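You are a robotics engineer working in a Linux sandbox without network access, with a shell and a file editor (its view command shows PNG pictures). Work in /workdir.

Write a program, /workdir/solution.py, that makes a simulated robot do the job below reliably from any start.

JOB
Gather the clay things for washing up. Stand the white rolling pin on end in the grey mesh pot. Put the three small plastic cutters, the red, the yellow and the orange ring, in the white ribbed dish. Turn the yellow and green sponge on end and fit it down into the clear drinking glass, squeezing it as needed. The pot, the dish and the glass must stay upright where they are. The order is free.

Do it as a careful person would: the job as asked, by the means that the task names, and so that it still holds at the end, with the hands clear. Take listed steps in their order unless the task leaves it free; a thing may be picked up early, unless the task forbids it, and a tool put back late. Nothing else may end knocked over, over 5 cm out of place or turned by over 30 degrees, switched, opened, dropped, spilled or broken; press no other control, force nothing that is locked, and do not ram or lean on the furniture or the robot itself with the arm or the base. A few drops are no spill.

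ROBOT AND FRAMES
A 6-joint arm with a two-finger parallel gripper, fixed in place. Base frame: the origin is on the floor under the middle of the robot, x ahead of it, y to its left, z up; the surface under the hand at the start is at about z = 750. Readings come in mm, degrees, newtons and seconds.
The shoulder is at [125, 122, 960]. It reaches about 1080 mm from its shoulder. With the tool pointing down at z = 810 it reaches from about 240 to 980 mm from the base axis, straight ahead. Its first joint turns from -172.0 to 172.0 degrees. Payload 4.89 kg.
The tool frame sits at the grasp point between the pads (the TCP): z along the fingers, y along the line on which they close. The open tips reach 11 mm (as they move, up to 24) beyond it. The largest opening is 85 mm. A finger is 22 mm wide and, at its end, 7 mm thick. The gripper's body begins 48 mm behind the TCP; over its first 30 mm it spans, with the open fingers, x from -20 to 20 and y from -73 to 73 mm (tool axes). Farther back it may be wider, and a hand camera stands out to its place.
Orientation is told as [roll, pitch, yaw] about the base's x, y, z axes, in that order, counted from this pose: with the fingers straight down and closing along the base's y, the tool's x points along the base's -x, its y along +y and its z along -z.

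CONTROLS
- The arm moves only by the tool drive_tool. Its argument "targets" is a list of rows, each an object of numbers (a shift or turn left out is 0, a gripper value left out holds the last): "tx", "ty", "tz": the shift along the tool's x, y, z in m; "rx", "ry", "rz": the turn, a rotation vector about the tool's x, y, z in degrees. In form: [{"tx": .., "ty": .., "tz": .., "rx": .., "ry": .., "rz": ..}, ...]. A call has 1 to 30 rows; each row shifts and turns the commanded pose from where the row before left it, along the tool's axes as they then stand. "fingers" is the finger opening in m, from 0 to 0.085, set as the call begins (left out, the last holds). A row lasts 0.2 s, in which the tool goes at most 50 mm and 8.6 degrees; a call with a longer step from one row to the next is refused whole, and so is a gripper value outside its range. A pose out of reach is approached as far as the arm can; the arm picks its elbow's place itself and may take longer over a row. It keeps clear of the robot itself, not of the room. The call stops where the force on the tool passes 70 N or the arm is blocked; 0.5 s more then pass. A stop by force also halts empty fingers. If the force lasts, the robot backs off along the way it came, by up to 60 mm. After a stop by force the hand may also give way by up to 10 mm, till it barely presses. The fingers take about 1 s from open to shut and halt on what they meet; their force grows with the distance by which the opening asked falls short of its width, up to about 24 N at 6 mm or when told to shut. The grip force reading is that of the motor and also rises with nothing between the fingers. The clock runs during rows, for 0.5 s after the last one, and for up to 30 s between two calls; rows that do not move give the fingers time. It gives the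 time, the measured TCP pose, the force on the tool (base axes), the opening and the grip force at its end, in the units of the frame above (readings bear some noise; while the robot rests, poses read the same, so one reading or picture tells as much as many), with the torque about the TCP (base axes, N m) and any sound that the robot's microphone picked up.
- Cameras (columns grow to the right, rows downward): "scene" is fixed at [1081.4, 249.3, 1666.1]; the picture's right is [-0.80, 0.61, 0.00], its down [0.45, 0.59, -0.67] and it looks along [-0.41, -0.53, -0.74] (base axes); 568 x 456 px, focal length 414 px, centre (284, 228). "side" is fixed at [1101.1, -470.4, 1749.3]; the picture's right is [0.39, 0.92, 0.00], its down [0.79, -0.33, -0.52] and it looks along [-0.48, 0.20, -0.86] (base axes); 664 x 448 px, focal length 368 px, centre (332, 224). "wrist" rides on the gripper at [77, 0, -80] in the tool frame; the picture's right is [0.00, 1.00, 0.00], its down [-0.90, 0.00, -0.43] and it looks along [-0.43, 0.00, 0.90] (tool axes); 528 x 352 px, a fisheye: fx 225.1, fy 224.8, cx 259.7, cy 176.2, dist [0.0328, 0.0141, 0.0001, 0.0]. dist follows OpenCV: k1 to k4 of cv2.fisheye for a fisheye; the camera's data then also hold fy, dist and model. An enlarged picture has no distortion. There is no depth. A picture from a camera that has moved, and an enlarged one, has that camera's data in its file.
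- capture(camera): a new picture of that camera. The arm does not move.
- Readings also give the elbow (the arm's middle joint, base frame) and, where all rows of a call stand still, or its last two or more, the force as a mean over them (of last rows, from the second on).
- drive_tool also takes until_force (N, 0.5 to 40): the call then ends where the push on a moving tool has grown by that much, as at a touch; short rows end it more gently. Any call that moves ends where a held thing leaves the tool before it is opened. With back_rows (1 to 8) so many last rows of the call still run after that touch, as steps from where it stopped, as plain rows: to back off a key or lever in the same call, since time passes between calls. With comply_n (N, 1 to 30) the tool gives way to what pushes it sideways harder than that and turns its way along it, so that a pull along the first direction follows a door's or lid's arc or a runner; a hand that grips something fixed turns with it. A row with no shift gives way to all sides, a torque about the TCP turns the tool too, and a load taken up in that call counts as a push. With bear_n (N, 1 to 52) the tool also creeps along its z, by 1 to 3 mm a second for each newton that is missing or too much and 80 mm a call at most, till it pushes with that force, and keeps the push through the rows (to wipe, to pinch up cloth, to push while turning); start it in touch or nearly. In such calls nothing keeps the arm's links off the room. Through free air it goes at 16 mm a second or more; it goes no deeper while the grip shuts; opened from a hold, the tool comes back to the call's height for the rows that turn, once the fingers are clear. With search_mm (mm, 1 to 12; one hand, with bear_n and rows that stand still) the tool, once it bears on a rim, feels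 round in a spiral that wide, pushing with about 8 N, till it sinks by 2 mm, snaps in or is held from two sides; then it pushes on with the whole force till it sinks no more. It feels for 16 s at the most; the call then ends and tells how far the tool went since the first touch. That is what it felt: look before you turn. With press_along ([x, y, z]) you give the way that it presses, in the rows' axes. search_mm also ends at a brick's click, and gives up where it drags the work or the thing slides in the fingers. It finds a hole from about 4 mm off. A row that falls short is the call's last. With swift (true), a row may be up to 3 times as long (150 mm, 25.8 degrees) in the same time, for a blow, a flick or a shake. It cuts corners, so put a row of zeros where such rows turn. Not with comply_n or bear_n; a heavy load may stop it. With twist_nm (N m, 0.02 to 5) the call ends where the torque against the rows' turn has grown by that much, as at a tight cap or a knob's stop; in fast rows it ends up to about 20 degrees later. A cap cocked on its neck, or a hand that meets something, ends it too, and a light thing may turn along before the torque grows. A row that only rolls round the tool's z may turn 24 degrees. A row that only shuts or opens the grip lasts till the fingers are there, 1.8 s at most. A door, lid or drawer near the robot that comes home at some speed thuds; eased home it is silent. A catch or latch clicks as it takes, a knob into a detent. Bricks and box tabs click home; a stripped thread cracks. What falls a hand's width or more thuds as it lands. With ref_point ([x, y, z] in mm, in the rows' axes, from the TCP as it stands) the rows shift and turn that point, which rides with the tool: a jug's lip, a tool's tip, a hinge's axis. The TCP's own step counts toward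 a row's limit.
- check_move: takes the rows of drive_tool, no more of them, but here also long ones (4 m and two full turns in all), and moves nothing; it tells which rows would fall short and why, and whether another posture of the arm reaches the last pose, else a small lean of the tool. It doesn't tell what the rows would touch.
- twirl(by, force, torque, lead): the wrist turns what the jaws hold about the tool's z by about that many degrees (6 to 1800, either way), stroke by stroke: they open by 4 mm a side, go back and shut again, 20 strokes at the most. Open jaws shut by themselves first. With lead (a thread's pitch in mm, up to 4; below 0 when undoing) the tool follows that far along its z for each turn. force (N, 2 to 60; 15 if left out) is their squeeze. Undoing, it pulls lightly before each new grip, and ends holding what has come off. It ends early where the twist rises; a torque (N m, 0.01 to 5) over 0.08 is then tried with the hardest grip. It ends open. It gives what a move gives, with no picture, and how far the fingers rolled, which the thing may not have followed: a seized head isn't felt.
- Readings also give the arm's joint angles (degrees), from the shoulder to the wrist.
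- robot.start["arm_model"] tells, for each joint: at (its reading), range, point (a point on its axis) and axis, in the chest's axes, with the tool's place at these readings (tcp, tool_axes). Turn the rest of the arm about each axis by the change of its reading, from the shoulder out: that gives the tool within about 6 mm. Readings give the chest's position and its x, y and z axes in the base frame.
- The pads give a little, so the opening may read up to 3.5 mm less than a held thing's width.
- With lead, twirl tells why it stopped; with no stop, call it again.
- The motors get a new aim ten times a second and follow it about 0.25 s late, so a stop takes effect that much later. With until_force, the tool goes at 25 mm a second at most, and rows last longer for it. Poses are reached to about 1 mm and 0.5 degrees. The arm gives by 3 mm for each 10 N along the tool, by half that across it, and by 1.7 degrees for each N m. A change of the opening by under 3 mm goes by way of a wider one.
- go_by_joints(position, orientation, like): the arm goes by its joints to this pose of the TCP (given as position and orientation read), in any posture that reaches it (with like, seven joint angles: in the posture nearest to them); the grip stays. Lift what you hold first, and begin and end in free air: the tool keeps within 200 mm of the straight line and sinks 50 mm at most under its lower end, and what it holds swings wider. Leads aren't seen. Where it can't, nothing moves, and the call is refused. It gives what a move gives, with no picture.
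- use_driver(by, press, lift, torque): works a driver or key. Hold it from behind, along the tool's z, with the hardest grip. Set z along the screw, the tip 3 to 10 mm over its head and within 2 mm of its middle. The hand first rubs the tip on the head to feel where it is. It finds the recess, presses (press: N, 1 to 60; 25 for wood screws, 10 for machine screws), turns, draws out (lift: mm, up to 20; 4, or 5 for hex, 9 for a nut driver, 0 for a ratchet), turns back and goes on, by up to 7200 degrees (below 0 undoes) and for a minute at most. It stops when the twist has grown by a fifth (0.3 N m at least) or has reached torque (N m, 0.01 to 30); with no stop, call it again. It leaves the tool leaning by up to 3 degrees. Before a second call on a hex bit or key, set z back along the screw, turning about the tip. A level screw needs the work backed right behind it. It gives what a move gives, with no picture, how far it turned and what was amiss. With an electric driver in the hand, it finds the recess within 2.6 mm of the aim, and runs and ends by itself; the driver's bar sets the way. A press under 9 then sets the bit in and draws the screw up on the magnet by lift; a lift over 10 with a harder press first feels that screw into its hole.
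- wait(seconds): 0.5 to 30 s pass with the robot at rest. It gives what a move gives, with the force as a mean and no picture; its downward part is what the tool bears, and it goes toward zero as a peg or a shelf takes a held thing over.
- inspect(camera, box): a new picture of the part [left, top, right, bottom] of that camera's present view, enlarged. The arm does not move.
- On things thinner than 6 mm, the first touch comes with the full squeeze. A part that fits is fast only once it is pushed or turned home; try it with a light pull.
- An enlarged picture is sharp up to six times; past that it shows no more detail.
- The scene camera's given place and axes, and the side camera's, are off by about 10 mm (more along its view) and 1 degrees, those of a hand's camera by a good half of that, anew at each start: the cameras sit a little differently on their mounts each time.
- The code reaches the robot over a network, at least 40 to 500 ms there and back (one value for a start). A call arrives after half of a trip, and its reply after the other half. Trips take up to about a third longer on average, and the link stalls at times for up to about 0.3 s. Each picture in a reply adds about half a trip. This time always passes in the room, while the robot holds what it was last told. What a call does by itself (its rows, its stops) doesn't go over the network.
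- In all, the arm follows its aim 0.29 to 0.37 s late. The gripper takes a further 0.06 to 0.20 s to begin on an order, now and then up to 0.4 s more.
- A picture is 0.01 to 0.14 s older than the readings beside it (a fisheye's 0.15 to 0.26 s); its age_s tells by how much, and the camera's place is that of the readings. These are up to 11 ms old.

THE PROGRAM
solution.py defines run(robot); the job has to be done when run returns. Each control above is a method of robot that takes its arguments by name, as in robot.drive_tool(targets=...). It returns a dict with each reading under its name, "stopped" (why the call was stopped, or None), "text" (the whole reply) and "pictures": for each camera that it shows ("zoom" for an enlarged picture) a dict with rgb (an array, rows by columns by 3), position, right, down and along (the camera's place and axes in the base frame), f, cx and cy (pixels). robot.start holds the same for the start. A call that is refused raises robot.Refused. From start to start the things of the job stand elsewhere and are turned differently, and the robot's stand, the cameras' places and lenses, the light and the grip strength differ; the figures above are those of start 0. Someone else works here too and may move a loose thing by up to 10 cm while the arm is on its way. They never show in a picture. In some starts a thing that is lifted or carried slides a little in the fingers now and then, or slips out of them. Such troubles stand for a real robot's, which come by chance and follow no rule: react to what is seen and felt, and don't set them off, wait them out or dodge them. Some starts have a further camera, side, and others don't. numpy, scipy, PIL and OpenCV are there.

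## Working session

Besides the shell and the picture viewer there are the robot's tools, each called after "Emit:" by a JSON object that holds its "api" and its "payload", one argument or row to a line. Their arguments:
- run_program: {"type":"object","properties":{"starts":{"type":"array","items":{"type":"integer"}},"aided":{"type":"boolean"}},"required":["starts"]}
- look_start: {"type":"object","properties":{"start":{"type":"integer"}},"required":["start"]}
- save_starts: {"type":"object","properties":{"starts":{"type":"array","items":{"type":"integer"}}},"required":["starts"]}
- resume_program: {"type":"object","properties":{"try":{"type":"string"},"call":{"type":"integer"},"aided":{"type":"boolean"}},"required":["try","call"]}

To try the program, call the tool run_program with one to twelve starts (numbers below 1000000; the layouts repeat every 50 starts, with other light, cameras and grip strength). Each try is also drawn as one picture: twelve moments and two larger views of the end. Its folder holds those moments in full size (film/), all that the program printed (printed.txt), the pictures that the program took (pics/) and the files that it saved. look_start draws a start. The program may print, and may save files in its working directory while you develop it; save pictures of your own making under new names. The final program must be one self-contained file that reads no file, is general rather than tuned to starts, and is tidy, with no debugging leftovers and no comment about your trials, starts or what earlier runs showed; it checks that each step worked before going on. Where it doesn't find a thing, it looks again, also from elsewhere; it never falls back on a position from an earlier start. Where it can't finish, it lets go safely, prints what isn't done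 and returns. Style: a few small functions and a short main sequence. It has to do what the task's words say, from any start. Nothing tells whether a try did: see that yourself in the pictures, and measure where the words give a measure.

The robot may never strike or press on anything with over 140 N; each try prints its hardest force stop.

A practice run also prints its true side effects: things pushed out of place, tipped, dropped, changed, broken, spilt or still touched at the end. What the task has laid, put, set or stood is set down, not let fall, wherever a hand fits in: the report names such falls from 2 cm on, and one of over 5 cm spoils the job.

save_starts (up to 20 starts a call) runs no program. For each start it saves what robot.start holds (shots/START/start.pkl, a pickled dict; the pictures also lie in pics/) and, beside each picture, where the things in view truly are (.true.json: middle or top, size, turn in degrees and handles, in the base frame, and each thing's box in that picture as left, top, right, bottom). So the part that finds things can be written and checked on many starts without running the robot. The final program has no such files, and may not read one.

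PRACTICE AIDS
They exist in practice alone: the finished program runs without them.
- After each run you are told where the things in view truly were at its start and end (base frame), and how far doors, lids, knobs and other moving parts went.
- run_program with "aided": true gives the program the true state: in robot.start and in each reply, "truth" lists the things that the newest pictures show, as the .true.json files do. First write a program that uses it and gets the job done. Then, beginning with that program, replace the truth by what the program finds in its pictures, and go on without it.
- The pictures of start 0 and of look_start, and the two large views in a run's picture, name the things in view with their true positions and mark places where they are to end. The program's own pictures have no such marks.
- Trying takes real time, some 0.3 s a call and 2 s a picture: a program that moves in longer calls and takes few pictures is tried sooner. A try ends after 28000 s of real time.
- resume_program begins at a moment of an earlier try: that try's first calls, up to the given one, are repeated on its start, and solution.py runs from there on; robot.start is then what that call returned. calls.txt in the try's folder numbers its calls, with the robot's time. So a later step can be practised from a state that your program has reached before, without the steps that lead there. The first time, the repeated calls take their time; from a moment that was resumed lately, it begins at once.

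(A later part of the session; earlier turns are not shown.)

View /workdir/scratch/s207.png

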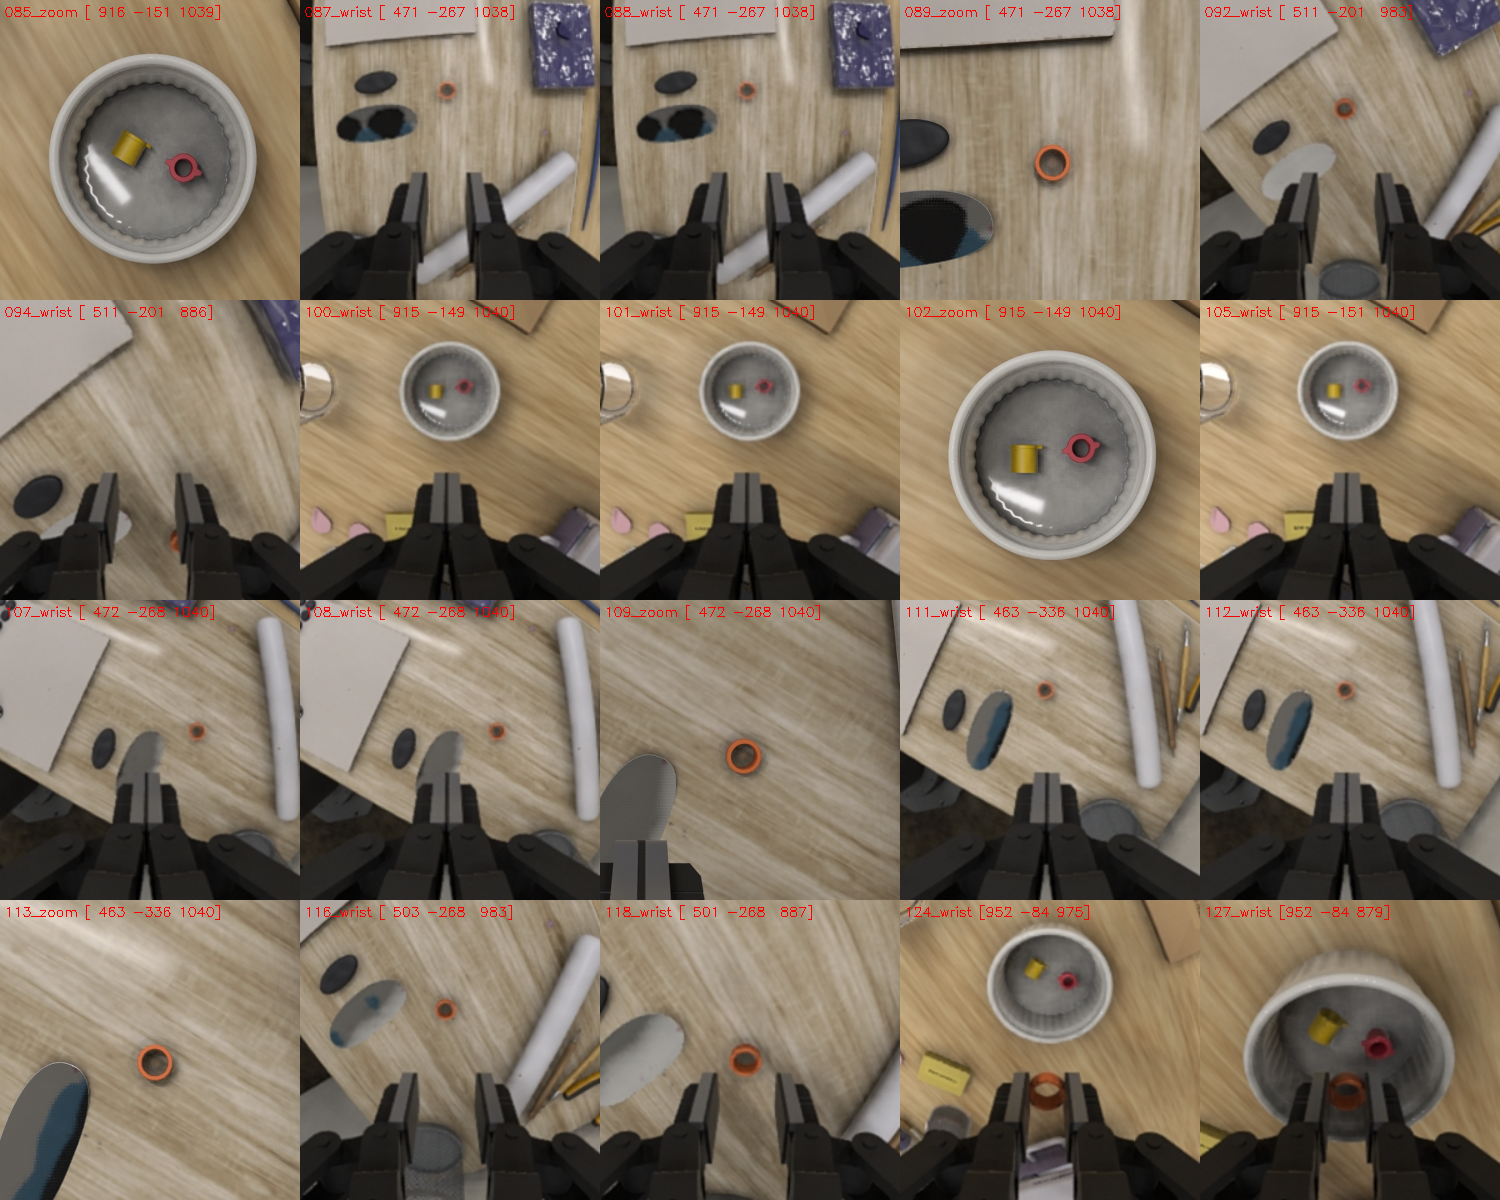

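View /workdir/scratch/ends.png

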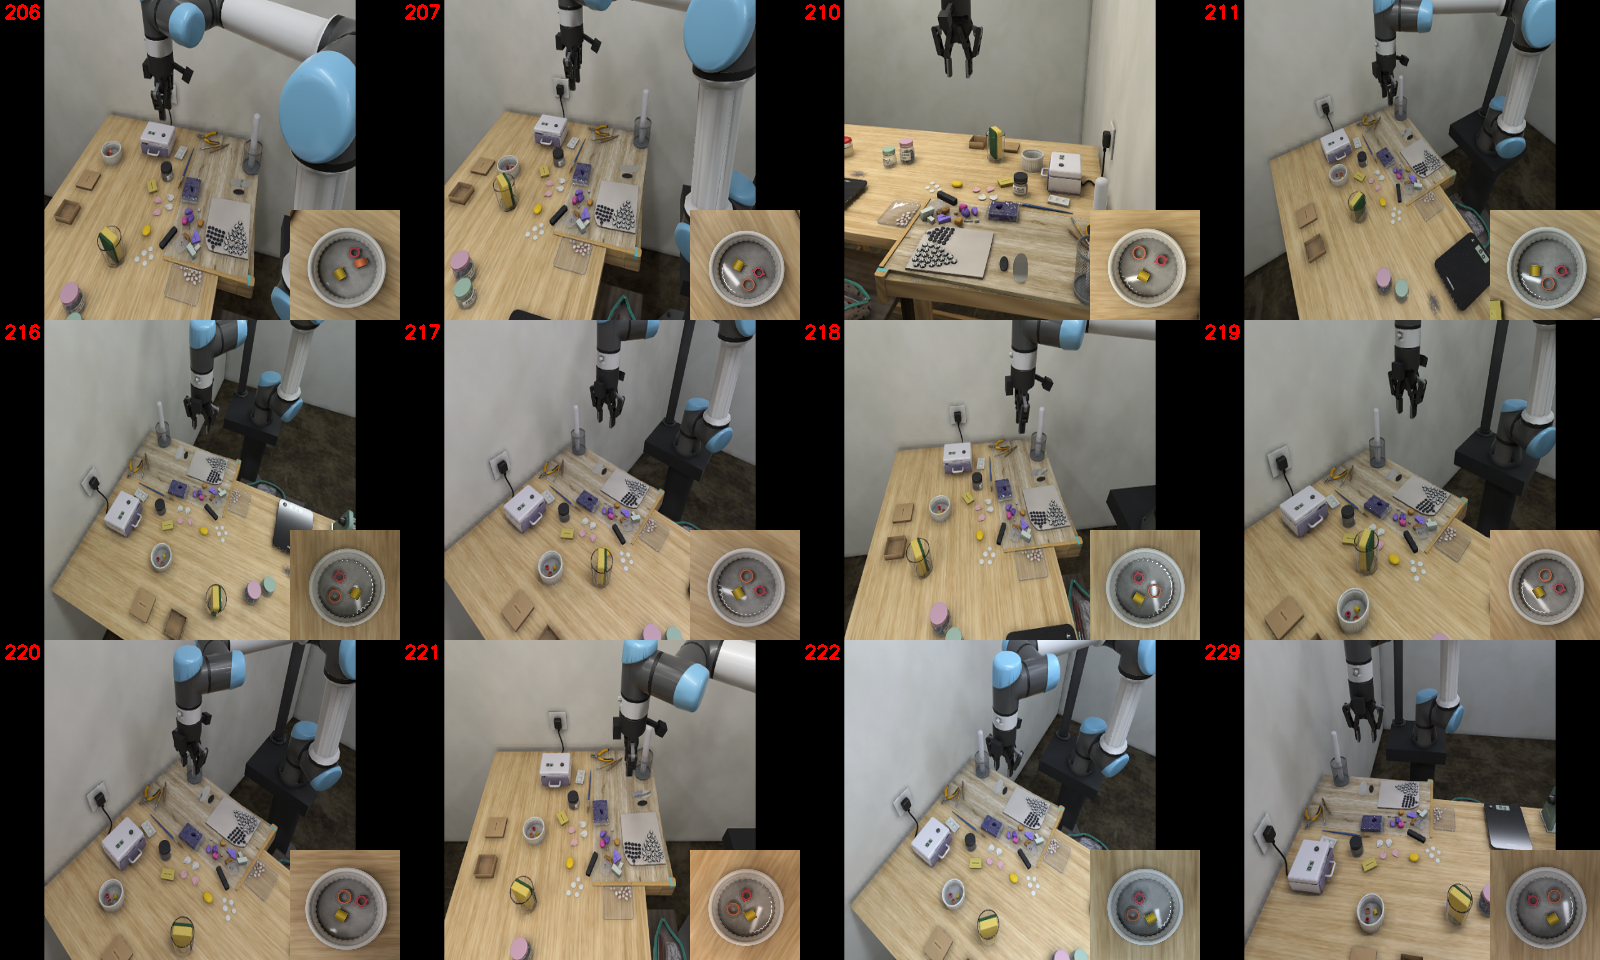

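```bash
cd /workdir && cmp solution.py runs/036_start229/solution.py && cmp solution.py runs/035_start140/solution.py && echo "same file as tried"; grep -nE "open\(|pickle|truth|harness|imwrite|import os|start [0-9]" solution.py; grep -n "print(" solution.py; awk 'length>120' solution.py | wc -l
```

```text
same file as tried
980:        print("trouble:", trouble)
1005:                print("not done: the sponge is not all the way down in the glass")
1019:        print(f"not done: the {name} is not in the {GOALS[name]}")
0
```

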